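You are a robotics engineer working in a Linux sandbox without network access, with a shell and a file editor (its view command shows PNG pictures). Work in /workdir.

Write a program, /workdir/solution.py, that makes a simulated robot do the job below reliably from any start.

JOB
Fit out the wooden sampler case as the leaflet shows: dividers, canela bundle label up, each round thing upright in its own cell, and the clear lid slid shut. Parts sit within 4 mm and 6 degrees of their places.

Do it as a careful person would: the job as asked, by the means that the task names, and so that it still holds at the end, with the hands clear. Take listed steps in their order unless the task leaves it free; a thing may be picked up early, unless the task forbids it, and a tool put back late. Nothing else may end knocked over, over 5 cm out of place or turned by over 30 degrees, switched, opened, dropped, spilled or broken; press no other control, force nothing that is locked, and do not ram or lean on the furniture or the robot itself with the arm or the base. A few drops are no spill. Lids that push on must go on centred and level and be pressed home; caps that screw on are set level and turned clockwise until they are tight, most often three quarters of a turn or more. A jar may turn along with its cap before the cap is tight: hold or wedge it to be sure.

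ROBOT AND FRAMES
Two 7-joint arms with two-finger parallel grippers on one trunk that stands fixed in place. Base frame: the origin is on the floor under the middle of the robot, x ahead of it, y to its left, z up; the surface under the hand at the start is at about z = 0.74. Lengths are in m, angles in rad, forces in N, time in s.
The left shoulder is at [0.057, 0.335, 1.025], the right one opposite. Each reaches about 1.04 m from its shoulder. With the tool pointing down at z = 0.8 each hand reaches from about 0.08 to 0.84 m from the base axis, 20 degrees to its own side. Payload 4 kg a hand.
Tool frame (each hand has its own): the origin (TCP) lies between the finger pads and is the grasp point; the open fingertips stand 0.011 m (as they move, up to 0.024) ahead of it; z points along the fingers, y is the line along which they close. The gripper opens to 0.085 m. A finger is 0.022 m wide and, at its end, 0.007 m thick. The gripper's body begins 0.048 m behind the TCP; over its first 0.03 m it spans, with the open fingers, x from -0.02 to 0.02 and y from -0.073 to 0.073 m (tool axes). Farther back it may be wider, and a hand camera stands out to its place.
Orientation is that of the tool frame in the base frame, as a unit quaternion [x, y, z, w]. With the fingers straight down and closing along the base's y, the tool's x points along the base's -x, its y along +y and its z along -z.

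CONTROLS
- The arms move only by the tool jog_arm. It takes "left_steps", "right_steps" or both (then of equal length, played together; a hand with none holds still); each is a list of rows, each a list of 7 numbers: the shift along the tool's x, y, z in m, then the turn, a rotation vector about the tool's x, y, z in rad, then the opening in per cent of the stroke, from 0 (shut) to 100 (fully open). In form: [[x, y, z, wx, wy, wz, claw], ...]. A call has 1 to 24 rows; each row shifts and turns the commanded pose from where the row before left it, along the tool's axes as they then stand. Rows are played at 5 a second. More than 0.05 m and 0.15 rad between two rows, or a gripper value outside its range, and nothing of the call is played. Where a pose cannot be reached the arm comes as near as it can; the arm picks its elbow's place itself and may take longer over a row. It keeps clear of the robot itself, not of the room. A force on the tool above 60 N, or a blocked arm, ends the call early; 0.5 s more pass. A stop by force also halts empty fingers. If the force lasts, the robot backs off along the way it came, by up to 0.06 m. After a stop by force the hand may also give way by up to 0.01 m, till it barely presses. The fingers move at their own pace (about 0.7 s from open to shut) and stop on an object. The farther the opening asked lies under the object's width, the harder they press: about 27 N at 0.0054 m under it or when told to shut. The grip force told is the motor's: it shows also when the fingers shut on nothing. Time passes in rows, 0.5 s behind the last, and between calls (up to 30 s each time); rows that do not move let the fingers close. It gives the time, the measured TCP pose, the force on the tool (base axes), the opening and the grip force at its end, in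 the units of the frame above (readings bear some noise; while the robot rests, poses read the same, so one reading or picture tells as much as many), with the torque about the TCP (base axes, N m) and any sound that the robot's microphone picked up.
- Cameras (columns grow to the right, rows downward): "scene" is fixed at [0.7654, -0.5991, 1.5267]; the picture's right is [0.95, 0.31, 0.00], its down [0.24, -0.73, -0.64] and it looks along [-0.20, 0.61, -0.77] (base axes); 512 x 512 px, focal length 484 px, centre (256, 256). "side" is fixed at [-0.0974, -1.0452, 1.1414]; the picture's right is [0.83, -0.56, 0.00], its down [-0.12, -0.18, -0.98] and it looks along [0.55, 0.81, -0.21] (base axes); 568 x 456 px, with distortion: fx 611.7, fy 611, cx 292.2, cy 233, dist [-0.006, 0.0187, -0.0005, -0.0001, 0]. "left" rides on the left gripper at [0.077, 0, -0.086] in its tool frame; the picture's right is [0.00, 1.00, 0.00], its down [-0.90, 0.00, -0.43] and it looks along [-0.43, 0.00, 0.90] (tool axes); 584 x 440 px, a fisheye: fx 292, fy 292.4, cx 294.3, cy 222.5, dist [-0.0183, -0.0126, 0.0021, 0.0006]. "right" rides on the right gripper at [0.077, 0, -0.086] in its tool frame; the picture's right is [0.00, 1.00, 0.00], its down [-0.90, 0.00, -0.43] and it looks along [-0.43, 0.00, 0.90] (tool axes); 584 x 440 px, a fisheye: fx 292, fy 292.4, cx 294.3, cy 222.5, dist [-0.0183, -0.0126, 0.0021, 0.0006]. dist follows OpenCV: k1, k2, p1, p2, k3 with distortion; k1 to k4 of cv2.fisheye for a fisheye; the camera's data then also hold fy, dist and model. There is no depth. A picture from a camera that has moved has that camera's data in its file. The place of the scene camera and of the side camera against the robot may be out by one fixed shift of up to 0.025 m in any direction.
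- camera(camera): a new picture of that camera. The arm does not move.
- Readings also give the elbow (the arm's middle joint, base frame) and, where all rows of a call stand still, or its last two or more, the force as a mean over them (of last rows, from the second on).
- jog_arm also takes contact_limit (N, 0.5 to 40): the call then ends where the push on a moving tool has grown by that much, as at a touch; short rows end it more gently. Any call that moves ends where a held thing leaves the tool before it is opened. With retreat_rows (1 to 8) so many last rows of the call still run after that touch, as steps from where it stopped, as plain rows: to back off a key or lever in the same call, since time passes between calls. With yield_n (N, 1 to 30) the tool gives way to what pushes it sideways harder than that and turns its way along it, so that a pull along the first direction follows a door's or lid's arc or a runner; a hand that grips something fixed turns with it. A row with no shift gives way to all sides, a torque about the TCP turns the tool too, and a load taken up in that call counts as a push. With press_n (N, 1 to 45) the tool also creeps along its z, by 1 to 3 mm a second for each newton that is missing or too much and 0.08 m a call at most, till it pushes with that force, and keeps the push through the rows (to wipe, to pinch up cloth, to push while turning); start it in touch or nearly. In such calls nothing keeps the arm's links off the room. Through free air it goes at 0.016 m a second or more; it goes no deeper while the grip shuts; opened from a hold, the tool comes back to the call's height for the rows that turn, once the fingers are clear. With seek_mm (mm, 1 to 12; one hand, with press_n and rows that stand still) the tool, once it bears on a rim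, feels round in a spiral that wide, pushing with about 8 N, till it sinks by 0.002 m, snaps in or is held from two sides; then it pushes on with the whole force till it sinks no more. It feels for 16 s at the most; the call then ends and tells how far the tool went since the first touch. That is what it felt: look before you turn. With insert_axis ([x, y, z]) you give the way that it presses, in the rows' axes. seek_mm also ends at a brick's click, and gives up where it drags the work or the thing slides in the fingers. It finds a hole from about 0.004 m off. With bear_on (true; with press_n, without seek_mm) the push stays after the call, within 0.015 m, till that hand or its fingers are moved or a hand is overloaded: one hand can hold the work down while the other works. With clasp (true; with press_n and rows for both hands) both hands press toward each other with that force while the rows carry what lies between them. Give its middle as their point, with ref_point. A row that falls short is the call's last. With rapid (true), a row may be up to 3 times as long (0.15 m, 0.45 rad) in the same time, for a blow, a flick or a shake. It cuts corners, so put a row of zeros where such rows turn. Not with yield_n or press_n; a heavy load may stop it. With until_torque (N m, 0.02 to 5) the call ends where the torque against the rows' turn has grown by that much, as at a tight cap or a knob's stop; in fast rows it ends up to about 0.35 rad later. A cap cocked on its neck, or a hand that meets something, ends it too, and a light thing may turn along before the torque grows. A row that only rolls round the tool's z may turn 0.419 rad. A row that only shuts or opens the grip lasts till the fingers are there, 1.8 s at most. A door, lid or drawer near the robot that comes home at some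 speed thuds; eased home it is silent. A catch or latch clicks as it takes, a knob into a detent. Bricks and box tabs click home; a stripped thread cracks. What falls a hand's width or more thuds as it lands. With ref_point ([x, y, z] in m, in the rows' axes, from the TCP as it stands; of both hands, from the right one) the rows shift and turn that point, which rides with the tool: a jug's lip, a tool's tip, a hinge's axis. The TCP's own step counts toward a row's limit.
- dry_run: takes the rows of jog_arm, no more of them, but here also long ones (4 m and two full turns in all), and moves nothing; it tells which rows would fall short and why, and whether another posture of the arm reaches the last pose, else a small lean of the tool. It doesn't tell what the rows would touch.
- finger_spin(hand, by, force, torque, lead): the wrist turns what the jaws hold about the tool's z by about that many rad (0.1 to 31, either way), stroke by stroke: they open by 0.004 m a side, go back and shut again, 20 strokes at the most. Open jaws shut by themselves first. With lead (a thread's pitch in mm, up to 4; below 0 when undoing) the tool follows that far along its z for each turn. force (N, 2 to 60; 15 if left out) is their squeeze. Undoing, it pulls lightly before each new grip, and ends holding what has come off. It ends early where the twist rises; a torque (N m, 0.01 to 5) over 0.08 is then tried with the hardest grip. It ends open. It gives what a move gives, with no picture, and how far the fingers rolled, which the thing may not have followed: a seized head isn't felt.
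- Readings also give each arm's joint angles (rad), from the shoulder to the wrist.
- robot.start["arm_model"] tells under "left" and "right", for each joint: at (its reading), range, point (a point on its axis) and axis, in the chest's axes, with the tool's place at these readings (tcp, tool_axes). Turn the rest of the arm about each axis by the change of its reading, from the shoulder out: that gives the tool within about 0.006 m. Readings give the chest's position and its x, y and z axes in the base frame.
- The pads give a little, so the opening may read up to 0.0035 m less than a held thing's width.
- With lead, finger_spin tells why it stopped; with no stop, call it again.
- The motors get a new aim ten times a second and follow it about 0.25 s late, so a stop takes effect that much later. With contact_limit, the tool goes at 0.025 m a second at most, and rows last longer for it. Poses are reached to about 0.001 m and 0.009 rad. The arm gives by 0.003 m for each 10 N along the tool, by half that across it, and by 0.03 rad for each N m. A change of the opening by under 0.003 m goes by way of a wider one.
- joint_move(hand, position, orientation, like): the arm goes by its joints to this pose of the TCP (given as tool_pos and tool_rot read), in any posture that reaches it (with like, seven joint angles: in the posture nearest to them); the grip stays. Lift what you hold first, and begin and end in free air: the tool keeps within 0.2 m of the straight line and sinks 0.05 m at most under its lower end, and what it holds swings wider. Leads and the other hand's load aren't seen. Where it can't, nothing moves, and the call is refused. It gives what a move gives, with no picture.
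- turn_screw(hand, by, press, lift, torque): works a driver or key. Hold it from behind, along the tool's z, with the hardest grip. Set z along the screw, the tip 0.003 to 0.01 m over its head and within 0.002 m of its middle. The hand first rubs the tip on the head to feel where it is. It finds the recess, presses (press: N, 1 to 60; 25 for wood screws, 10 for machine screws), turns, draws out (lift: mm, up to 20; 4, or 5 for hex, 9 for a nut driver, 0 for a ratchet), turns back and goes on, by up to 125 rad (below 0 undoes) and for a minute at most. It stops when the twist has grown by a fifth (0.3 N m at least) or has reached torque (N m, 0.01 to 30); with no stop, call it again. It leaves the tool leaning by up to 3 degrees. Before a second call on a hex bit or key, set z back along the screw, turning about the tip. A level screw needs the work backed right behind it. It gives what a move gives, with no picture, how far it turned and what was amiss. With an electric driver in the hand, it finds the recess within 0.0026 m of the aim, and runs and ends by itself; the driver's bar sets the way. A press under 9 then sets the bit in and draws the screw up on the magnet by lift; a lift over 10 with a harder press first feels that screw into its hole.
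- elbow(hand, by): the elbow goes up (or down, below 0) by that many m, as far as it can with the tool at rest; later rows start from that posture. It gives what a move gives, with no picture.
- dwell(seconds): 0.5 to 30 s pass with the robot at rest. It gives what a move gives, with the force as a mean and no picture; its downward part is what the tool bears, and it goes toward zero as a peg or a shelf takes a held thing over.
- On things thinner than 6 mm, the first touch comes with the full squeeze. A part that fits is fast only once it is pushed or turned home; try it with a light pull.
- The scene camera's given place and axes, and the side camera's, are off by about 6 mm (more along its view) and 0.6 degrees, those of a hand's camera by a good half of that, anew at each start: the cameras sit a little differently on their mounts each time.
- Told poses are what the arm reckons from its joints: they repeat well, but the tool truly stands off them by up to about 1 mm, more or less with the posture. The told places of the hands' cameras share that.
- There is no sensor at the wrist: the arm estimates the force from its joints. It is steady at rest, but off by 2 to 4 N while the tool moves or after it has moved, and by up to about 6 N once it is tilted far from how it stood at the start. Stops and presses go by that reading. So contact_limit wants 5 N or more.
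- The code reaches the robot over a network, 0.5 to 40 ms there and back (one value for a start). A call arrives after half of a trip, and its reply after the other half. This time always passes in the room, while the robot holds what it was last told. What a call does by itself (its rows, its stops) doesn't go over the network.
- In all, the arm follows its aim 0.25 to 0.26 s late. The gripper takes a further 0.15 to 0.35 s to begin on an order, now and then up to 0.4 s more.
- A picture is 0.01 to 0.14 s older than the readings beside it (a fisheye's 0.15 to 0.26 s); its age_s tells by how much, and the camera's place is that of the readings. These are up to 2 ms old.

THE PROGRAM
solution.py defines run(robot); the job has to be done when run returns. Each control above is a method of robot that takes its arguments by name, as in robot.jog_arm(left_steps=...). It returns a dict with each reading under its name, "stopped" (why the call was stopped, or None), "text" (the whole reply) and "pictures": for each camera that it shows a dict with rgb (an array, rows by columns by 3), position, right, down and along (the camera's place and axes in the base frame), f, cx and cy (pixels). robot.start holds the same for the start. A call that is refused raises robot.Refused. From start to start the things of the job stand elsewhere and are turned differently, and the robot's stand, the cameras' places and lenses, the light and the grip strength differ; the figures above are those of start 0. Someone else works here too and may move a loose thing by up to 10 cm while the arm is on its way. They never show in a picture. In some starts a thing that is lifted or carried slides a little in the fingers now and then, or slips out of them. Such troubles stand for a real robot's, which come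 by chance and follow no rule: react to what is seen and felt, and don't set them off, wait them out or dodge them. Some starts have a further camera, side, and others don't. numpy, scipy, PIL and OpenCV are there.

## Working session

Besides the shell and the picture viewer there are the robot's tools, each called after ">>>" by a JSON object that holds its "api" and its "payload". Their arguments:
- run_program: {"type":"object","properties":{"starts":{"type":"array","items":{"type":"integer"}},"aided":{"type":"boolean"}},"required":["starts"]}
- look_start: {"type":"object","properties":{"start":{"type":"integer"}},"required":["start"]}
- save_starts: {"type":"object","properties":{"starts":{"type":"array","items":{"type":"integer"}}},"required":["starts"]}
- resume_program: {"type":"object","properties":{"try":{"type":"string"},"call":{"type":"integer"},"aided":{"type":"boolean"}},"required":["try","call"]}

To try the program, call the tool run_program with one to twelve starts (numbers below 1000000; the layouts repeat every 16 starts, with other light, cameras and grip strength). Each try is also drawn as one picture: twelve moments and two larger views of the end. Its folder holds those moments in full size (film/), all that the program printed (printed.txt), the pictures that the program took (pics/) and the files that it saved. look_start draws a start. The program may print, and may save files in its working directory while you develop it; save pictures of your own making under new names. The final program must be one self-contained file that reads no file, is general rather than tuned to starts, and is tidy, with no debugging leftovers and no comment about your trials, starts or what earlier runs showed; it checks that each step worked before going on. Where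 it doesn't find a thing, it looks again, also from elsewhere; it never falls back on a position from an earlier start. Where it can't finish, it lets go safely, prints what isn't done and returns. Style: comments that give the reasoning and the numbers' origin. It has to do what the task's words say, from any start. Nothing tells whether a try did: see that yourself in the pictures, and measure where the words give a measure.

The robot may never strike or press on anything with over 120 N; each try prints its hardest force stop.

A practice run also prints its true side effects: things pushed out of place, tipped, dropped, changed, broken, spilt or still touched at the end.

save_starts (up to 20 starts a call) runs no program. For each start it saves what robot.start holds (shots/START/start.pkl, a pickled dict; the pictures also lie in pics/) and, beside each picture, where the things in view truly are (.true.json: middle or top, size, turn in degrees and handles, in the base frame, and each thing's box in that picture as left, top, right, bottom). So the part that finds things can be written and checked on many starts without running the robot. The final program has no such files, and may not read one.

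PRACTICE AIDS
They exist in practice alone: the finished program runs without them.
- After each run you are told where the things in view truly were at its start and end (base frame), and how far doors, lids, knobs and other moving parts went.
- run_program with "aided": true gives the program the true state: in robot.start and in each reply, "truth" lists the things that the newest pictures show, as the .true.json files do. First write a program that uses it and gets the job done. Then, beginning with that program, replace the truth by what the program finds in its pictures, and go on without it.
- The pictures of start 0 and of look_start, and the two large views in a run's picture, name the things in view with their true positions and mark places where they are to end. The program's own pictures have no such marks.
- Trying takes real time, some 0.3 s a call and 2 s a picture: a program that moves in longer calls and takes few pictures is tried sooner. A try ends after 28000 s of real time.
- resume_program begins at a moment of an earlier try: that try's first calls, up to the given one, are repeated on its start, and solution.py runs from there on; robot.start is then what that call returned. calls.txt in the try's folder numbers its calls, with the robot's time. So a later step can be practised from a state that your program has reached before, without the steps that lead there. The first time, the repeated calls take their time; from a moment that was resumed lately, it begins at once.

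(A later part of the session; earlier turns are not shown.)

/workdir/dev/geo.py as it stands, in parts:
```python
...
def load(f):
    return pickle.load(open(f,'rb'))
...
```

View /tmp/a.png

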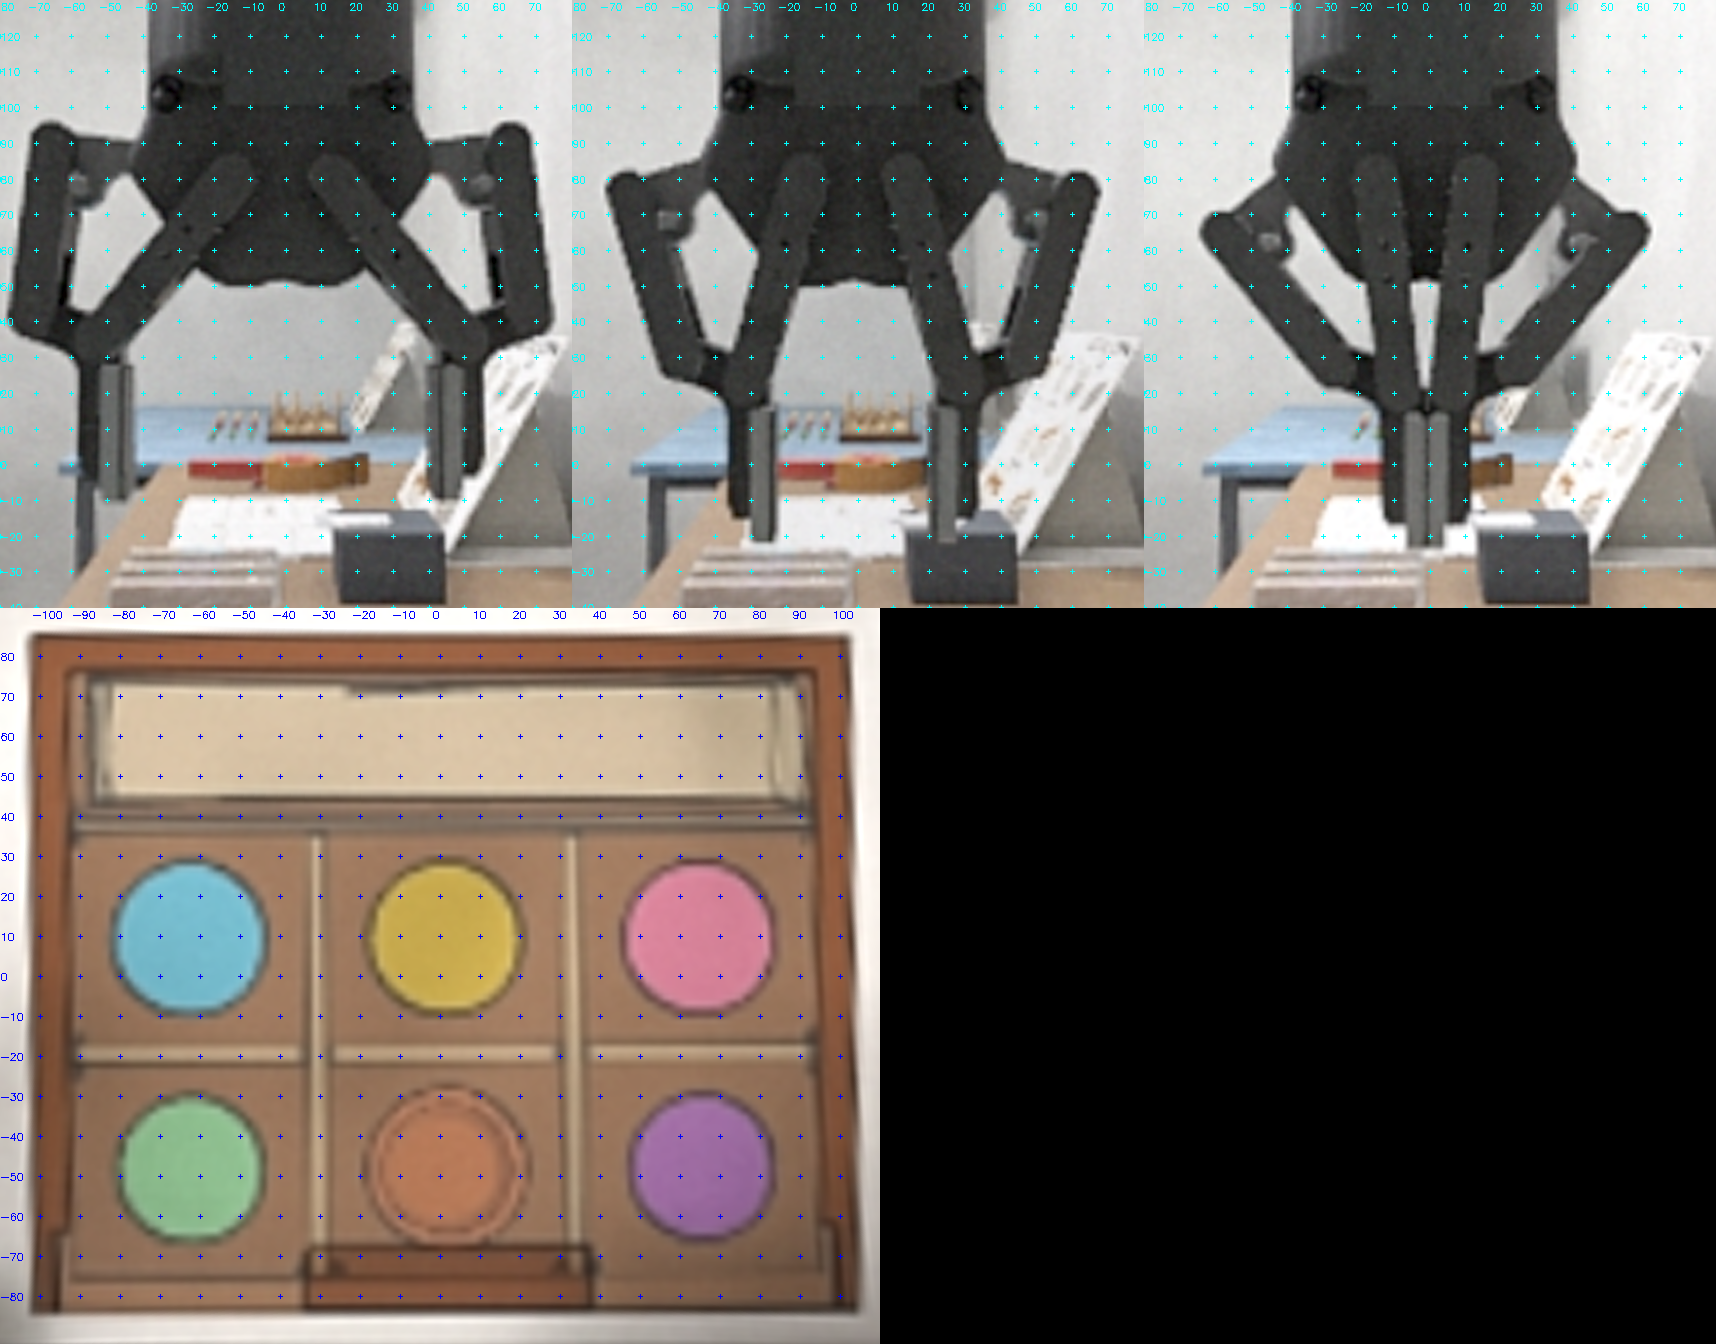

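```bash
cd /workdir; cat > dev/base1.py <<'EOF'
import numpy as np, cv2, time, pickle
from scipy.spatial.transform import Rotation as Rot
np.set_printoptions(precision=4, suppress=True, linewidth=160)
def rotz(a):
    c,s=np.cos(a),np.sin(a); return np.array([[c,-s,0],[s,c,0],[0,0,1.]])
def down(yaw, tilt=0.0):
    return rotz(yaw) @ np.diag([-1., 1., -1.]) @ Rot.from_euler('y', -tilt).as_matrix()
class Arm:
    def __init__(s, robot, h):
        s.r=robot; s.h=h; s.last=robot.start; s.cp,s.cR=s.pose(); s.claw=100
    def pose(s):
        return np.array(s.last[s.h+'_tool_pos']), Rot.from_quat(s.last[s.h+'_tool_rot']).as_matrix()
    def err(s):
        p,R=s.pose(); return np.round((p-s.cp)*1e3,1), np.round(Rot.from_matrix(R@s.cR.T).as_rotvec()*1e3,0)
    def go(s,p=None,R=None,claw=None,step=0.04,still=0,**kw):
        p=s.cp if p is None else np.array(p,float); R=s.cR if R is None else R
        if claw is not None: s.claw=claw
        p0,R0=s.cp,s.cR
        rv=Rot.from_matrix(R0.T@R).as_rotvec()
        n=int(max(1,np.ceil(np.linalg.norm(p-p0)/step),np.ceil(np.linalg.norm(rv)/0.14*0.04/max(step,0.02))))
        rows=[[float(v) for v in [*((R0@Rot.from_rotvec(rv*i/n).as_matrix()).T@(p-p0)/n),*(rv/n),s.claw]] for i in range(n)]+[[0,0,0,0,0,0,s.claw]]*still
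        s.cp,s.cR=p,R
        for k in range(0,len(rows),24):
            s.last=s.r.jog_arm(**{s.h+'_steps':rows[k:k+24]},**kw)
            if s.last['stopped']:
                print('STOP',s.last['stopped']); s.cp,s.cR=s.pose(); break
        return s.last
    def show(s,tag=''):
        print(tag,s.h,'t',s.last['t'],'pos',s.pose()[0],'err',*s.err(),'F',s.last[s.h+'_ft_force'],'open',s.last[s.h+'_opening'],s.last[s.h+'_grip_force'],'q',s.last[s.h+'_joint angles'])
def snap(robot,cam,name):
    r=robot.camera(camera=cam); pic=r['pictures'][cam]
    pickle.dump((pic,{k:v for k,v in r.items() if k!='pictures'}),open(f'{name}.pkl','wb'))
    cv2.imwrite(f'{name}.png',pic['rgb'][:,:,::-1]); return r
def truth(r,name):
    return [t for t in r.get('truth',[]) if t['name'].startswith(name)]
EOF
cat dev/base1.py > solution.py; cat >> solution.py <<'EOF'
def run(robot):
    A=Arm(robot,'right'); L=Arm(robot,'left')
    def case():
        t=truth(snap(robot,'right','tmp'),'wooden')[0]; return np.array(t['centre'][:2]+[0.74]),np.radians(t['yaw'])
    c,yaw=case()
    A.go(c+[0,0,0.15],down(0),0); A.show('move')
    for i in range(3): A.go(); A.show('still')
    for i in range(4): A.go(A.cp+[0.0003,0,0],still=1); A.show('dx .3')
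    for i in range(4): A.go(None,rotz(0.003)@A.cR,still=1); A.show('dyaw 3')
    print(A.last.keys())
    q=np.array(A.last['right_joint angles']); like=q.copy(); like[2]=0; like[4]=0
    print(robot.dry_run(right_steps=[[0,0,0,0,0,-1.5,0],[-0.4,0,0,0,0,0,0]])['text'])
    R=down(-1.0); p=c+[-0.1,-0.1,0.2]
    A.last=robot.joint_move(hand='right',position=list(p),orientation=list(Rot.from_matrix(R).as_quat()),like=[0.5,0.7,0,1.4,0,1.0,1.2]); A.cp,A.cR=p,R; A.show('jm'); print(A.last['text'])
    A.go(still=3); A.show()
    # finger hull: closing axis along case x, push the right wall (+x)
    for ztip,turn in [(0.051,0),(0.045,0),(0.033,0),(0.020,0),(0.033,-np.pi/2)]:
        c,yaw=case(); R=down(yaw+np.pi/2+turn); Rc=rotz(yaw)
        A.go(c+Rc@[0.05,0,0.11],R); A.go(c+Rc@[0.05,0,ztip+0.0244])
        A.go(c+Rc@[0.092,0,ztip+0.0244],step=0.005,still=2); A.show('push'); p=A.pose()[0]
        c2,y2=case(); print('ztip',ztip,turn,'tcp to wall',0.094-((p-c2)@rotz(y2))[0],'moved',c2-c,np.degrees(y2))
        A.go(c+Rc@[0.05,0,ztip+0.0244]); A.go(c+Rc@[0.05,0,0.11])
    # drag and turn the case by its right wall
    c,yaw=case(); Rc=rotz(yaw)
    A.go(c+Rc@[0.098,0,0.11],down(yaw+np.pi/2),35); A.go(c+Rc@[0.098,0,0.025+0.0244]); A.go(claw=0); A.show('grip')
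    A.go(A.cp+[0,0,0.06],step=0.01,still=4); A.show('lift'); print(truth(snap(robot,'scene','lift'),'wooden'))
    c2=c+[-0.06,0.05,0]; y2=yaw-0.8
    A.go(c2+rotz(y2)@[0.098,0,0.085+0.0244],down(y2+np.pi/2),step=0.02,still=3); A.show()
    A.go(A.cp-[0,0,0.059],step=0.01,still=3); A.show('down')
    A.go(claw=35); A.go(A.cp+[0,0,0.1]); print(case(),c2,y2)
EOF
```

```text
(no output)
```

>>> {"api": "run_program", "payload": {"starts": [13], "aided": true}}

```text
start 13: the program ran to its end; ended at 69 s after 62 calls; force stops 0; side effects: none; picture: runs/004_start13/film.png
truly, at the start (base frame, m): wooden sampler case middle [0.651, 0.054, 0.768], turned -89.0 degrees; plain long divider middle [0.803, 0.288, 0.76], turned -112.0 degrees; slotted long divider middle [0.77, 0.301, 0.76], turned -112.0 degrees; short divider middle [0.736, 0.315, 0.76], turned -112.0 degrees; short divider middle [0.703, 0.328, 0.76], turned -112.0 degrees; copal resin tin middle [0.499, 0.48, 0.756], turned 139.0 degrees; mirra resin tin middle [0.575, 0.234, 0.756], turned 140.0 degrees; rosa resin tin middle [0.434, -0.007, 0.756], turned 87.0 degrees; champa cone tub middle [0.431, 0.114, 0.758], turned -20.0 degrees; clay cone burner middle [0.569, 0.365, 0.755], turned -5.0 degrees; pino cone tub middle [0.468, 0.052, 0.758], turned 83.0 degrees; canela bar bundle middle [0.675, -0.317, 0.757], turned 10.0 degrees; clear sliding lid middle [0.48, -0.174, 0.749], turned -7.0 degrees; divider holder middle [0.753, 0.308, 0.748], turned -112.0 degrees
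truly, at the end (base frame, m): wooden sampler case middle [0.582, 0.112, 0.785], turned -133.0 degrees; plain long divider middle [0.803, 0.288, 0.76], turned -112.0 degrees; slotted long divider middle [0.77, 0.301, 0.76], turned -112.0 degrees; short divider middle [0.736, 0.315, 0.76], turned -112.0 degrees; short divider middle [0.703, 0.328, 0.76], turned -112.0 degrees; copal resin tin middle [0.499, 0.48, 0.756], turned 139.0 degrees; mirra resin tin middle [0.576, 0.237, 0.757], turned 141.0 degrees; rosa resin tin middle [0.434, -0.007, 0.756], turned 87.0 degrees; champa cone tub middle [0.431, 0.114, 0.758], turned -20.0 degrees; clay cone burner middle [0.569, 0.365, 0.755], turned -5.0 degrees; pino cone tub middle [0.466, 0.05, 0.758], turned 83.0 degrees; canela bar bundle middle [0.675, -0.317, 0.757], turned 10.0 degrees; clear sliding lid middle [0.48, -0.174, 0.749], turned -7.0 degrees; leaflet middle [0.85, -0.034, 0.873], turned -91.0 degrees; divider holder middle [0.753, 0.308, 0.748], turned -112.0 degrees
499]
right_elbow: [0.315, -0.2331, 1.345]
chest position: [0.0001, -0.0003, 1.0247]
chest axes: [[1.0, 0.0, 0.0], [0.0, 1.0, 0.0], [0.0, 0.0, 1.0]]
 right t 16.9 pos [ 0.551  -0.0462  0.9399] err [ 0.  -0.2 -0.1] [ 2. -1.  3.] F [0.4, 0.9, -1.4] open 0.0 24.5 q [0.384, 0.712, -0.269, 1.194, 0.182, 1.257, 1.501]
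push right t 22.5 pos [ 0.6522 -0.0381  0.8161] err [-0.4 -0.1  0.7] [ 0.  0. -1.] F [-0.9, -0.1, -0.9] open 0.0 23.1 q [0.304, 1.094, -0.442, 0.86, 0.412, 1.257, 2.506]
ztip 0.051 0 tcp to wall -0.04181502859272157 moved [-0.016  0.043  0.   ] -87.0
push right t 28.9 pos [0.6368 0.0191 0.8106] err [-0.4 -1.   1.2] [ 2.  0. -1.] F [0.2, 0.7, 1.4] open 0.0 24.0 q [0.405, 1.138, -0.436, 0.771, 0.408, 1.292, 2.461]
ztip 0.045 0 tcp to wall 0.013086463000090656 moved [ 0.001 -0.012  0.   ] -88.0
push right t 35.1 pos [0.6385 0.0074 0.7985] err [ 0.3 -0.7  1.1] [ 2.  0. -1.] F [0.4, 0.4, -0.7] open 0.0 24.5 q [0.382, 1.138, -0.433, 0.815, 0.412, 1.251, 2.466]
ztip 0.033 0 tcp to wall 0.01336185060050464 moved [ 0.001 -0.012  0.   ] -88.0
push right t 41.4 pos [ 0.639  -0.0053  0.7854] err [-0.2 -1.4  1. ] [ 2.  0. -1.] F [-0.4, -0.1, 0.3] open 0.0 24.5 q [0.36, 1.138, -0.431, 0.864, 0.415, 1.208, 2.471]
ztip 0.02 0 tcp to wall 0.014643608927278201 moved [ 0.    -0.014  0.   ] -88.0
push right t 50.0 pos [ 0.6397 -0.0195  0.7976] err [ 0.5 -1.6  0.2] [ 1.  1. -1.] F [-0.4, 0.9, -0.5] open 0.0 23.9 q [0.421, 1.075, -0.183, 0.899, 0.173, 1.182, 1.031]
ztip 0.033 -1.5707963267948966 tcp to wall 0.012455418956846945 moved [ 0.001 -0.012  0.   ] -88.0
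grip right t 57.1 pos [ 0.6402 -0.0366  0.7904] err [-0.2 -0.7  1. ] [ 0. -2. -1.] F [0.0, 0.2, -0.4] open 0.0088 29.6 q [0.29, 1.103, -0.473, 0.946, 0.457, 1.18, 2.477]
lift right t 59.6 pos [ 0.6403 -0.0381  0.8492] err [-0.1 -2.2 -0.2] [-0.  2. -1.] F [-0.2, 0.3, -4.7] open 0.0088 29.8 q [0.29, 1.04, -0.49, 0.887, 0.435, 1.3, 2.499]
[{'name': 'wooden sampler case', 'centre': [0.637, 0.06, 0.826], 'size': [0.204, 0.168, 0.056], 'yaw': -88.0, 'tilt': 1, 'foot_top_z': [0.797, 0.855]}]
 right t 63.2 pos [0.5085 0.0395 0.8497] err [-0.6 -1.8  0.3] [0. 0. 3.] F [0.6, 0.9, -2.9] open 0.0088 29.7 q [0.522, 0.846, -0.325, 1.255, 0.274, 1.082, 1.506]
down right t 65.5 pos [0.5113 0.0417 0.8013] err [ 2.2  0.4 10.9] [ 23. -35.  -2.] F [-2.7, -1.8, 12.2] open 0.0092 30.0 q [0.531, 0.892, -0.304, 1.337, 0.309, 0.916, 1.47]
(array([0.582, 0.112, 0.74 ]), np.float64(-2.321287905152458)) [0.577 0.112 0.74 ] -2.33588974175501
```

```bash
cd /workdir/runs; cat $(ls -d */ | tail -1)printed.txt | cut -c1-260
```

```text
move right t 2.4 pos [0.6514 0.054  0.8893] err [ 0.4  0.  -0.7] [ 0.  0. -2.] F [-0.2, 0.1, -0.6] open 0.0 24.6 q [0.525, 1.213, -0.379, 0.309, 0.354, 1.639, 2.501]
still right t 3.1 pos [0.6516 0.0539 0.8895] err [ 0.6 -0.1 -0.5] [ 2. -4. -2.] F [0.0, 0.4, -1.0] open 0.0 23.9 q [0.524, 1.208, -0.38, 0.318, 0.354, 1.632, 2.499]
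still right t 3.8 pos [0.6515 0.0539 0.8897] err [ 0.5 -0.1 -0.3] [ 2. -4. -2.] F [0.6, 0.9, -0.1] open 0.0 24.0 q [0.524, 1.208, -0.38, 0.318, 0.354, 1.634, 2.499]
still right t 4.5 pos [0.6515 0.054  0.8896] err [ 0.5  0.  -0.4] [ 2. -4. -2.] F [0.6, 0.7, -0.2] open 0.0 24.2 q [0.524, 1.208, -0.38, 0.318, 0.354, 1.634, 2.499]
dx .3 right t 5.4 pos [0.6515 0.0539 0.8896] err [ 0.2 -0.1 -0.4] [ 2. -2. -2.] F [0.2, 0.6, -0.2] open 0.0 24.0 q [0.524, 1.208, -0.38, 0.318, 0.354, 1.634, 2.499]
dx .3 right t 6.3 pos [0.6515 0.0539 0.8896] err [-0.1 -0.1 -0.4] [ 2. -4. -2.] F [0.4, 0.4, -0.2] open 0.0 24.5 q [0.524, 1.208, -0.38, 0.318, 0.354, 1.634, 2.499]
dx .3 right t 7.3 pos [0.6527 0.0545 0.8893] err [ 0.8  0.5 -0.7] [ 2. -2. -2.] F [0.1, -0.2, -0.2] open 0.0 24.2 q [0.527, 1.218, -0.379, 0.295, 0.356, 1.646, 2.505]
dx .3 right t 8.2 pos [0.6529 0.0545 0.8898] err [ 0.7  0.5 -0.2] [ 2. -4. -2.] F [0.1, 0.3, 0.3] open 0.0 24.5 q [0.527, 1.218, -0.379, 0.295, 0.356, 1.646, 2.505]
dyaw 3 right t 9.1 pos [0.6529 0.0544 0.8897] err [ 0.7  0.4 -0.3] [ 2. -2. -5.] F [-0.3, 0.0, 0.4] open 0.0 24.2 q [0.527, 1.218, -0.379, 0.295, 0.356, 1.646, 2.505]
dyaw 3 right t 10.0 pos [0.6528 0.0544 0.8896] err [ 0.6  0.4 -0.4] [ 2. -2.  2.] F [0.0, -0.2, -0.8] open 0.0 24.3 q [0.527, 1.218, -0.379, 0.295, 0.356, 1.646, 2.513]
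dyaw 3 right t 10.9 pos [0.6529 0.0544 0.8897] err [ 0.7  0.4 -0.3] [ 2. -2. -1.] F [0.1, -0.1, -0.5] open 0.0 24.6 q [0.527, 1.218, -0.379, 0.295, 0.356, 1.646, 2.513]
dyaw 3 right t 11.9 pos [0.6529 0.0544 0.8896] err [ 0.7  0.4 -0.4] [ 2. -2. -4.] F [0.2, -0.1, -0.3] open 0.0 24.0 q [0.527, 1.218, -0.379, 0.295, 0.356, 1.646, 2.513]
dict_keys(['stopped', 'text', 't', 'left_tool_pos', 'left_tool_rot', 'left_ft_force', 'left_moment', 'left_opening', 'left_grip_force', 'left_joint angles', 'left_elbow', 'right_tool_pos', 'right_tool_rot', 'right_ft_force', 'right_moment', 'right_opening', 'r
right hand would fall short: row 1, 2 (row 1: joint 7 at its end (1 is at the shoulder); short by 0.002 m and 0.803 rad; no clear posture reaches the last pose from here)
jm right t 15.6 pos [ 0.551  -0.0464  0.9403] err [ 0.  -0.4  0.3] [ 4. -2.  3.] F [-0.9, 0.9, -0.9] open 0.0 24.0 q [0.384, 0.71, -0.269, 1.196, 0.182, 1.257, 1.499]
t: 15.6
left_tool_pos: [0.4557, 0.2962, 1.0326]
left_tool_rot: [0.0, 1.0, 0.0, 0.0]
left_ft_force: [0.7, 1.5, -0.1]
left_moment: [-0.18, 0.06, 0.06]
left_opening: 0.0852
left_grip_force: 0.1
left_joint angles: [-0.742, 0.508, -1.269, 1.611, 0.49, 1.391, 2.559]
left_elbow: [0.1999, 0.472, 1.3959]
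right_tool_pos: [0.551, -0.0464, 0.9403]
right_tool_rot: [0.478, 0.878, 0.002, 0.0]
right_ft_force: [-0.9, 0.9, -0.9]
right_moment: [-0.07, -0.08, 0.17]
right_opening: 0.0
right_grip_force: 24.0
right_joint angles: [0.384, 0.71, -0.269, 1.196, 0.182, 1.257, 1.499]
right_elbow: [0.315, -0.2331, 1.345]
chest position: [0.0001, -0.0003, 1.0247]
chest axes: [[1.0, 0.0, 0.0], [0.0, 1.0, 0.0], [0.0, 0.0, 1.0]]
 right t 16.9 pos [ 0.551  -0.0462  0.9399] err [ 0.  -0.2 -0.1] [ 2. -1.  3.] F [0.4, 0.9, -1.4] open 0.0 24.5 q [0.384, 0.712, -0.269, 1.194, 0.182, 1.257, 1.501]
push right t 22.5 pos [ 0.6522 -0.0381  0.8161] err [-0.4 -0.1  0.7] [ 0.  0. -1.] F [-0.9, -0.1, -0.9] open 0.0 23.1 q [0.304, 1.094, -0.442, 0.86, 0.412, 1.257, 2.506]
ztip 0.051 0 tcp to wall -0.04181502859272157 moved [-0.016  0.043  0.   ] -87.0
push right t 28.9 pos [0.6368 0.0191 0.8106] err [-0.4 -1.   1.2] [ 2.  0. -1.] F [0.2, 0.7, 1.4] open 0.0 24.0 q [0.405, 1.138, -0.436, 0.771, 0.408, 1.292, 2.461]
ztip 0.045 0 tcp to wall 0.013086463000090656 moved [ 0.001 -0.012  0.   ] -88.0
push right t 35.1 pos [0.6385 0.0074 0.7985] err [ 0.3 -0.7  1.1] [ 2.  0. -1.] F [0.4, 0.4, -0.7] open 0.0 24.5 q [0.382, 1.138, -0.433, 0.815, 0.412, 1.251, 2.466]
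ztip 0.033 0 tcp to wall 0.01336185060050464 moved [ 0.001 -0.012  0.   ] -88.0
push right t 41.4 pos [ 0.639  -0.0053  0.7854] err [-0.2 -1.4  1. ] [ 2.  0. -1.] F [-0.4, -0.1, 0.3] open 0.0 24.5 q [0.36, 1.138, -0.431, 0.864, 0.415, 1.208, 2.471]
ztip 0.02 0 tcp to wall 0.014643608927278201 moved [ 0.    -0.014  0.   ] -88.0
push right t 50.0 pos [ 0.6397 -0.0195  0.7976] err [ 0.5 -1.6  0.2] [ 1.  1. -1.] F [-0.4, 0.9, -0.5] open 0.0 23.9 q [0.421, 1.075, -0.183, 0.899, 0.173, 1.182, 1.031]
ztip 0.033 -1.5707963267948966 tcp to wall 0.012455418956846945 moved [ 0.001 -0.012  0.   ] -88.0
grip right t 57.1 pos [ 0.6402 -0.0366  0.7904] err [-0.2 -0.7  1. ] [ 0. -2. -1.] F [0.0, 0.2, -0.4] open 0.0088 29.6 q [0.29, 1.103, -0.473, 0.946, 0.457, 1.18, 2.477]
lift right t 59.6 pos [ 0.6403 -0.0381  0.8492] err [-0.1 -2.2 -0.2] [-0.  2. -1.] F [-0.2, 0.3, -4.7] open 0.0088 29.8 q [0.29, 1.04, -0.49, 0.887, 0.435, 1.3, 2.499]
[{'name': 'wooden sampler case', 'centre': [0.637, 0.06, 0.826], 'size': [0.204, 0.168, 0.056], 'yaw': -88.0, 'tilt': 1, 'foot_top_z': [0.797, 0.855]}]
 right t 63.2 pos [0.5085 0.0395 0.8497] err [-0.6 -1.8  0.3] [0. 0. 3.] F [0.6, 0.9, -2.9] open 0.0088 29.7 q [0.522, 0.846, -0.325, 1.255, 0.274, 1.082, 1.506]
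down right t 65.5 pos [0.5113 0.0417 0.8013] err [ 2.2  0.4 10.9] [ 23. -35.  -2.] F [-2.7, -1.8, 12.2] open 0.0092 30.0 q [0.531, 0.892, -0.304, 1.337, 0.309, 0.916, 1.47]
(array([0.582, 0.112, 0.74 ]), np.float64(-2.321287905152458)) [0.577 0.112 0.74 ] -2.33588974175501
```

```bash
cd /workdir; cat dev/base1.py > solution.py; cat >> solution.py <<'EOF'
def run(robot):
    A=Arm(robot,'right'); L=Arm(robot,'left')
    def el(a,by):
        a.last=robot.elbow(hand=a.h,by=by); a.show('elbow'); print(a.last[a.h+'_elbow'],a.last['text'].split('\n')[0], a.last['stopped'])
    el(L,0.15); el(A,0.15)
    L.go([0.35,0.33,1.0],down(0)); L.show(); print(L.last['left_elbow'])
    c=np.array([0.564,0.063,0.74])
    n=0
    for a,views in ((A,[(0,0.16,0,0),(0,0.10,0.03,0),(-0.8,0.12,0,0),(-1.57,0.10,0,0),(-1.57,0.2,0,0),(-2.4,0.12,-0.02,0),(-3.1,0.10,-0.06,0),(-1.57,0.12,0,0)]),
                    (L,[(0,0.16,0,0),(0,0.10,0.03,0),(-0.8,0.12,0,0),(-1.57,0.10,0,0),(-1.57,0.2,0,0),(-2.4,0.12,-0.02,0),(-3.1,0.10,-0.06,0),(-1.57,0.12,0,0)])):
        sg=1 if a.h=='right' or a.last['left_joint angles'][6]>0 else -1
        for yw,z,dx,dy in views:
            a.go(c+[dx,dy,z+0.02],down(sg*yw),still=3); a.show(); snap(robot,a.h,f'{a.h}{n:02d}'); n+=1
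        if a is A:
            A.go([0.5,-0.05,0.9],down(-1.0),still=2)
            rng=np.random.default_rng(0)
            for i in range(8):
                A.go(A.cp+[rng.normal()*5e-4,rng.normal()*5e-4,-0.004],rotz(rng.normal()*0.003)@A.cR,still=1); A.show('fine')
            for i in range(5):
                A.go(A.cp+[0,0,0.012],step=0.003,still=1); A.show('slow')
            A.go([0.35,-0.35,1.0],down(0)); A.show()
    # dividers close up
    h=np.array([0.58,0.274,0.74]); hy=np.radians(-111)
    for i,(yw,z,tl) in enumerate([(hy,0.12,0),(hy,0.065,0),(hy+np.pi/2,0.065,0),(hy+np.pi/2,0.07,0.5)]):
        L.go(h+[0,0,0.14],down(yw)); L.go(h+[0,0,z],down(yw,tl),still=3); L.show(); snap(robot,'left',f'h{i}')
    L.go([0.45,0.22,1.05],down(-np.pi/2),still=0)
    L.go([0.45,0.14,1.13],down(-np.pi/2,1.15),still=3); L.show()
    A.go([0.45,-0.12,1.0],down(0),still=3); A.show(); snap(robot,'left','g0'); print(A.pose())
    A.go(None,down(-np.pi/2),still=3); A.show(); snap(robot,'left','g1'); print(A.pose())
EOF
```

```text
(no output)
```

>>> {"api": "run_program", "payload": {"starts": [14], "aided": true}}

```text
start 14: the program ran to its end; ended at 81 s after 68 calls; force stops 1, the hardest at 67 N; side effects: none; picture: runs/005_start14/film.png
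truly, at the start (base frame, m): wooden sampler case middle [0.564, 0.063, 0.768], turned -179.0 degrees; plain long divider middle [0.631, 0.255, 0.76], turned -111.0 degrees; slotted long divider middle [0.597, 0.268, 0.76], turned -111.0 degrees; short divider middle [0.564, 0.28, 0.76], turned -111.0 degrees; short divider middle [0.53, 0.293, 0.76], turned -111.0 degrees; copal resin tin middle [0.454, 0.208, 0.756], turned -129.0 degrees; mirra resin tin middle [0.415, 0.078, 0.756], turned 79.0 degrees; rosa resin tin middle [0.426, 0.296, 0.756], turned -50.0 degrees; champa cone tub middle [0.336, 0.356, 0.758], turned -168.0 degrees; clay cone burner middle [0.355, 0.12, 0.755], turned -179.0 degrees; pino cone tub middle [0.494, -0.079, 0.758], turned -130.0 degrees; canela bar bundle middle [0.584, -0.232, 0.757], turned 173.0 degrees; clear sliding lid middle [0.405, -0.236, 0.749], turned 179.0 degrees; divider holder middle [0.58, 0.274, 0.748], turned -111.0 degrees; leaflet middle [0.784, 0.013, 0.873], turned -90.0 degrees
truly, at the end (base frame, m): wooden sampler case middle [0.55, 0.036, 0.768], turned -178.0 degrees; plain long divider middle [0.631, 0.255, 0.76], turned -111.0 degrees; slotted long divider middle [0.597, 0.268, 0.76], turned -111.0 degrees; short divider middle [0.564, 0.28, 0.76], turned -111.0 degrees; short divider middle [0.53, 0.293, 0.76], turned -111.0 degrees; copal resin tin middle [0.454, 0.208, 0.756], turned -129.0 degrees; mirra resin tin middle [0.415, 0.078, 0.756], turned 79.0 degrees; rosa resin tin middle [0.426, 0.296, 0.756], turned -50.0 degrees; champa cone tub middle [0.336, 0.356, 0.758], turned -168.0 degrees; clay cone burner middle [0.355, 0.12, 0.755], turned -179.0 degrees; pino cone tub middle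 [0.494, -0.079, 0.758], turned -130.0 degrees; canela bar bundle middle [0.584, -0.232, 0.757], turned 173.0 degrees; clear sliding lid middle [0.405, -0.236, 0.749], turned 179.0 degrees; leaflet middle [0.784, 0.013, 0.873], turned -90.0 degrees
    2.     5. -1394.] F [0.5, 1.4, 1.9] open 0.0851 0.1 q [1.007, 1.403, 1.82, 1.229, -1.489, 1.862, -3.061]
 left t 52.8 pos [0.5837 0.061  0.8846] err [ 19.7  -2.  -75.4] [    0.     3. -1402.] F [1.3, 0.8, 3.0] open 0.0851 0.1 q [1.011, 1.349, 1.799, 1.211, -1.435, 1.861, -3.063]
 left t 53.6 pos [0.5837 0.0617 0.8838] err [39.7 -1.3  3.8] [    6.     3. -2230.] F [2.1, 1.4, 2.1] open 0.0851 0.1 q [0.995, 1.426, 1.936, 1.218, -1.552, 1.958, -3.058]
 left t 54.4 pos [0.5835 0.0613 0.8834] err [79.5 -1.7 23.4] [    3.     6. -2932.] F [1.4, 1.8, 2.6] open 0.0851 0.0 q [0.995, 1.426, 1.934, 1.218, -1.553, 1.958, -3.058]
 left t 57.7 pos [0.5249 0.0483 0.9037] err [-39.1 -14.7  23.7] [   -2.    -2. -2930.] F [2.0, 0.3, 3.0] open 0.0851 0.1 q [1.175, 1.134, 1.564, 1.391, -1.14, 1.642, -1.552]
 left t 61.5 pos [ 0.538  -0.0464  0.883 ] err [ -42.  -320.4   23. ] [   6.   -4. 1835.] F [0.6, -0.5, 2.2] open 0.0851 0.1 q [1.169, 1.318, 1.717, 1.112, -1.398, 1.812, -3.056]
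 left t 63.8 pos [ 0.538  -0.0457  0.8281] err [ -42.  -319.7   23.1] [   6.   -4. 1835.] F [-0.5, 0.3, 0.6] open 0.0851 0.0 q [1.187, 1.384, 1.658, 1.18, -1.424, 1.723, -3.026]
 left t 66.0 pos [ 0.5381 -0.0464  0.7564] err [ -41.9 -320.4  -48.6] [  6.  -1. 302.] F [-0.3, -0.5, 3.8] open 0.0851 0.2 q [1.197, 1.496, 1.62, 1.223, -1.51, 1.642, -3.047]
 left t 69.0 pos [ 0.5378 -0.046   0.7608] err [ -42.2 -320.   -49.2] [  2.  -4. 301.] F [-0.1, 0.6, 3.5] open 0.0851 0.1 q [1.543, 1.688, 1.777, 1.726, -1.768, 1.299, -2.911]
 left t 76.0 pos [ 0.4539 -0.2135  1.0796] err [   3.9 -353.5  -50.4] [  8.  -1. 309.] F [-0.4, -1.4, 2.1] open 0.0851 0.0 q [1.557, 0.791, 1.389, 1.873, -2.049, 1.258, -1.33]
STOP stopped in row 6 (left hand): the force on the tool passed its limit at 67 N (the readings are from after the stop) (hand on the other arm); the commanded pose is now the measured one
 right t 77.7 pos [ 0.4114 -0.2227  0.9946] err [0. 0. 0.] [0. 0. 0.] F [-1.3, 0.7, 2.3] open 0.0851 0.0 q [-0.642, 0.382, -1.159, 1.819, 0.309, 1.131, 2.527]
(array([ 0.4114, -0.2227,  0.9946]), array([[-0.9999,  0.0056,  0.0102],
       [ 0.0064,  0.9965,  0.0839],
       [-0.0097,  0.084 , -0.9964]]))
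 right t 81.2 pos [ 0.4043 -0.2226  0.9951] err [-7.1  0.1  0.5] [-45. -34.  50.] F [-16.4, 0.1, 4.0] open 0.0851 0.0 q [-0.246, 0.239, -0.723, 1.827, 0.236, 1.131, 1.059]
(array([ 0.4043, -0.2226,  0.9951]), array([[-0.0487,  0.9982,  0.035 ],
       [ 0.9978,  0.0502, -0.0444],
       [-0.0461,  0.0328, -0.9984]]))
```

```bash
cd /workdir/runs; cat $(ls -d */ | tail -1)printed.txt | cut -c1-260 | head -30 | sed 's/open.* q/q/'
```

```text
elbow left t 1.6 pos [0.4396 0.3195 1.0633] err [0.  0.1 0.1] [0. 0. 0.] F [0.5, 0.2, 1.2] q [0.81, 0.232, 0.995, 1.635, -0.197, 1.381, -2.932]
[0.136, 0.262, 1.433] t: 1.6 None
elbow right t 3.1 pos [ 0.5142 -0.1744  1.0263] err [0.  0.1 0.1] [-0.  0. -2.] F [-0.1, 0.0, 0.9] q [0.075, 0.463, -0.405, 1.363, 0.18, 1.354, 2.663]
[0.2449, -0.322, 1.4032] t: 3.1 None
 left t 5.1 pos [0.3503 0.33   0.9997] err [ 0.3  0.  -0.3] [ 0. -2.  0.] F [0.6, -1.1, 2.0] q [1.784, 0.051, 1.888, 2.032, -0.052, 1.124, -3.012]
[0.0682, 0.3, 1.4449]
 right t 7.6 pos [0.5643 0.0634 0.9194] err [ 0.3  0.4 -0.6] [0. 2. 2.] F [-0.8, -1.9, 0.8] q [0.531, 0.934, -0.367, 0.836, 0.297, 1.414, 2.34]
 right t 9.1 pos [0.5942 0.0633 0.86  ] err [0.2 0.3 0. ] [0. 2. 2.] F [-0.8, -0.8, 0.9] q [0.517, 1.049, -0.356, 0.782, 0.314, 1.351, 2.374]
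 right t 11.4 pos [0.5647 0.0628 0.8795] err [ 0.7 -0.2 -0.5] [0. 0. 1.] F [0.4, -1.0, 1.2] q [0.592, 0.941, -0.176, 0.916, 0.148, 1.295, 1.604]
 right t 13.8 pos [0.5649 0.0632 0.8601] err [0.9 0.2 0.1] [ 0.  0. -4.] F [-2.0, -0.5, 0.6] q [0.653, 0.949, -0.019, 0.948, 0.017, 1.244, 0.897]
 right t 15.5 pos [0.5645 0.0629 0.9598] err [ 0.5 -0.1 -0.2] [ 0. -3. -4.] F [0.1, -0.3, 0.7] q [0.651, 0.887, -0.026, 0.752, 0.021, 1.501, 0.897]
 right t 17.9 pos [0.5446 0.0637 0.8798] err [ 0.6  0.7 -0.2] [-1.  2. -1.] F [-0.5, 0.7, 0.8] q [0.747, 0.89, 0.159, 1.009, -0.129, 1.255, 0.136]
 right t 20.0 pos [0.5049 0.0631 0.8602] err [0.9 0.1 0.2] [0. 0. 0.] F [-0.4, -1.0, 1.7] q [0.873, 0.841, 0.307, 1.203, -0.253, 1.134, -0.511]
 right t 23.4 pos [0.5645 0.063  0.879 ] err [ 0.5  0.  -1. ] [ 1. -1. -4.] F [-1.9, -0.6, 0.3] q [0.649, 0.93, -0.026, 0.925, 0.021, 1.285, 0.899]
fine right t 26.2 pos [ 0.5002 -0.0499  0.8957] err [ 0.1  0.2 -0.3] [-1. -2. -5.] F [-1.7, 0.0, 1.6] q [0.45, 0.648, -0.192, 1.457, 0.134, 1.047, 1.466]
fine right t 27.1 pos [ 0.5004 -0.05    0.8916] err [ 0.3  0.3 -0.4] [-1. -2.  3.] F [-1.1, -0.7, 0.9] q [0.45, 0.653, -0.194, 1.463, 0.136, 1.037, 1.473]
fine right t 28.0 pos [ 0.5005 -0.0496  0.8872] err [-0.3  0.3 -0.8] [-1. -2.  5.] F [-0.7, 0.0, 1.1] q [0.45, 0.66, -0.192, 1.468, 0.138, 1.028, 1.471]
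fine right t 28.9 pos [ 0.5    -0.0502  0.8837] err [-0.1 -0.  -0.3] [-1. -2.  5.] F [-0.8, -0.4, 1.1] q [0.45, 0.661, -0.192, 1.475, 0.14, 1.018, 1.47]
fine right t 29.9 pos [ 0.4989 -0.0505  0.8798] err [-0.1 -0.2 -0.2] [-1. -2. -1.] F [-1.5, 0.1, 1.1] q [0.452, 0.665, -0.19, 1.484, 0.14, 1.005, 1.461]
fine right t 30.8 pos [ 0.4988 -0.0506  0.8757] err [ 0.2 -0.  -0.3] [-1. -2.  0.] F [-1.3, 0.0, 0.5] q [0.452, 0.67, -0.19, 1.489, 0.141, 0.995, 1.459]
fine right t 31.7 pos [ 0.4988 -0.0507  0.872 ] err [-0.  -0.7  0. ] [-1. -2.  1.] F [-0.9, -0.4, 0.9] q [0.452, 0.675, -0.188, 1.494, 0.143, 0.984, 1.459]
fine right t 32.6 pos [ 0.4997 -0.0501  0.8676] err [ 0.2  0.3 -0.4] [-1. -2. -0.] F [-2.0, 1.1, 0.0] q [0.452, 0.682, -0.188, 1.494, 0.145, 0.977, 1.457]
slow right t 34.3 pos [ 0.5    -0.0502  0.8801] err [0.5 0.2 0.1] [-1. -2. -0.] F [-0.7, -1.0, 1.1] q [0.45, 0.667, -0.192, 1.48, 0.141, 1.007, 1.461]
slow right t 36.0 pos [ 0.4998 -0.0504  0.8916] err [ 0.3 -0.  -0.4] [-1. -2. -0.] F [-0.4, -1.4, 1.9] q [0.447, 0.651, -0.195, 1.466, 0.14, 1.035, 1.463]
slow right t 37.8 pos [ 0.5    -0.0501  0.9036] err [ 0.5  0.3 -0.4] [-1. -2. -0.] F [-1.4, -0.8, 1.1] q [0.445, 0.637, -0.199, 1.449, 0.136, 1.066, 1.464]
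slow right t 39.5 pos [ 0.4998 -0.0504  0.916 ] err [ 0.3 -0.   0. ] [ 2. -1. -0.] F [-1.5, -0.6, 1.0] q [0.443, 0.623, -0.202, 1.431, 0.134, 1.1, 1.466]
slow right t 41.2 pos [ 0.5    -0.0502  0.9277] err [ 0.5  0.2 -0.3] [ 2. -1. -0.] F [-0.9, -0.4, 0.9] q [0.443, 0.611, -0.206, 1.412, 0.131, 1.129, 1.47]
 right t 44.5 pos [ 0.3506 -0.3493  0.999 ] err [ 0.6  0.7 -1. ] [0. 2. 2.] F [-1.0, 0.9, 0.9] q [-1.251, 0.152, -1.299, 1.974, 0.162, 1.131, 3.03]
 left t 48.4 pos [0.5634 0.0627 0.9191] err [-0.6 -0.3 -0.9] [ 0.  0. -2.] F [1.1, 0.3, 1.5] q [1.011, 0.951, 1.196, 1.248, -0.864, 1.471, -3.06]
 left t 49.9 pos [0.5939 0.0629 0.8597] err [-0.1 -0.1 -0.3] [ 0.  0. -2.] F [0.8, 0.5, 2.6] q [0.937, 1.054, 1.131, 1.206, -0.923, 1.4, -3.047]
```

```bash
cd /workdir; cat > dev/kin.py <<'EOF'
import numpy as np
from scipy.spatial.transform import Rotation as Rot
def rotz(a):
    c,s=np.cos(a),np.sin(a); return np.array([[c,-s,0],[s,c,0],[0,0,1.]])
def rotv(v):
    return Rot.from_rotvec(v).as_matrix()
class Chain:
    def __init__(s,start,h):
        m=start['arm_model'][h]; C=np.array(start['chest axes']).T; o=np.array(start['chest position'])
        s.at=np.array(m['at']); s.lo,s.hi=np.array(m['range']).T
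        s.pt=np.array(m['point'])@C.T+o; s.ax=np.array(m['axis'])@C.T; s.ax/=np.linalg.norm(s.ax,axis=1)[:,None]
        s.tcp=C@m['tcp']+o; s.R=C@np.array(m['tool_axes']).T
        s.K=[np.cross(np.eye(3),a) for a in s.ax]
    def fk(s,q):
        R=np.eye(3); t=np.zeros(3); pts=[]; axs=[]
        for i in range(7):
            pts.append(R@s.pt[i]+t); axs.append(R@s.ax[i]); d=q[i]-s.at[i]
            Ri=np.eye(3)+np.sin(d)*s.K[i]+(1-np.cos(d))*s.K[i]@s.K[i]
            t=t+R@(s.pt[i]-Ri@s.pt[i]); R=R@Ri
        return R@s.tcp+t,R@s.R,np.array(pts),np.array(axs)
    def ik(s,p,R,q,free=range(7),it=30):
        q=np.array(q,float); free=list(free)
        for _ in range(it):
            p0,R0,pts,axs=s.fk(q); e=np.r_[p-p0,Rot.from_matrix(R@R0.T).as_rotvec()]
            if np.abs(e).max()<2e-4: break
            J=np.c_[np.cross(axs,p0-pts),axs].T[:,free]
            d=J.T@np.linalg.solve(J@J.T+1e-4*np.eye(6),e); q[free]+=d*min(1,0.4/np.abs(d).max())
        return q,np.abs(e).max()
EOF
cat > /tmp/k.py <<'EOF'
import sys; sys.path.insert(0,'/workdir/dev')
from kin import *; import pickle
np.set_printoptions(precision=3,suppress=True)
st=pickle.load(open('/workdir/shots/14/start.pkl','rb')); ch=Chain(st,'right')
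def down(y): return rotz(y)@np.diag([-1.,1,-1])
q=np.array([0.075, 0.463, -0.405, 1.363, 0.18, 1.354, 2.663]); p,R,_,_=ch.fk(q); print(p); yw0=0
c=np.array([0.564,0.063,0.74])
log=[[0.531,0.934,-0.367,0.836,0.297,1.414,2.34],[0.517,1.049,-0.356,0.782,0.314,1.351,2.374],[0.592,0.941,-0.176,0.916,0.148,1.295,1.604],[0.653,0.949,-0.019,0.948,0.017,1.244,0.897],[0.651,0.887,-0.026,0.752,0.021,1.501,0.897],[0.747,0.89,0.159,1.009,-0.129,1.255,0.136],[0.873,0.841,0.307,1.203,-0.253,1.134,-0.511],[0.649,0.93,-0.026,0.925,0.021,1.285,0.899]]
for (yw,z,dx,dy),l in zip([(0,0.16,0,0),(0,0.10,0.03,0),(-0.8,0.12,0,0),(-1.57,0.10,0,0),(-1.57,0.2,0,0),(-2.4,0.12,-0.02,0),(-3.1,0.10,-0.06,0),(-1.57,0.12,0,0)],log):
    p1=c+[dx,dy,z+0.02]
    for t in np.linspace(0,1,12)[1:]: q,e=ch.ik(p+(p1-p)*t,down(yw0+(yw-yw0)*t),q)
    p,yw0=p1,yw; print(q,q-l, ch.fk(l)[0]-p1)
EOF
python3 /tmp/k.py
```

```text
[ 0.514 -0.174  1.026]
[ 0.536  0.929 -0.348  0.841  0.281  1.409  2.345] [ 0.005 -0.005  0.019  0.005 -0.016 -0.005  0.005] [ 0.     0.    -0.001]
[ 0.523  1.043 -0.335  0.789  0.296  1.344  2.377] [ 0.006 -0.006  0.021  0.007 -0.018 -0.007  0.003] [0.    0.001 0.   ]
[ 0.589  0.94  -0.183  0.917  0.153  1.296  1.602] [-0.003 -0.001 -0.007  0.001  0.005  0.001 -0.002] [ 0.     0.    -0.001]
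[ 0.653  0.947 -0.017  0.951  0.014  1.243  0.904] [ 0.    -0.002  0.002  0.003 -0.003 -0.001  0.007] [ 0.     0.001 -0.   ]
[ 0.655  0.885 -0.015  0.756  0.012  1.501  0.906] [ 0.004 -0.002  0.011  0.004 -0.009 -0.     0.009] [ 0.001  0.    -0.   ]
[ 0.745  0.885  0.152  1.018 -0.124  1.247  0.133] [-0.002 -0.005 -0.007  0.009  0.005 -0.008 -0.003] [ 0.001  0.    -0.   ]
[ 0.876  0.84   0.312  1.206 -0.255  1.133 -0.512] [ 0.003 -0.001  0.005  0.003 -0.002 -0.001 -0.001] [ 0.     0.001 -0.   ]
[ 0.644  0.931 -0.041  0.921  0.034  1.29   0.894] [-0.005  0.001 -0.015 -0.004  0.013  0.005 -0.005] [ 0.    -0.    -0.001]
```

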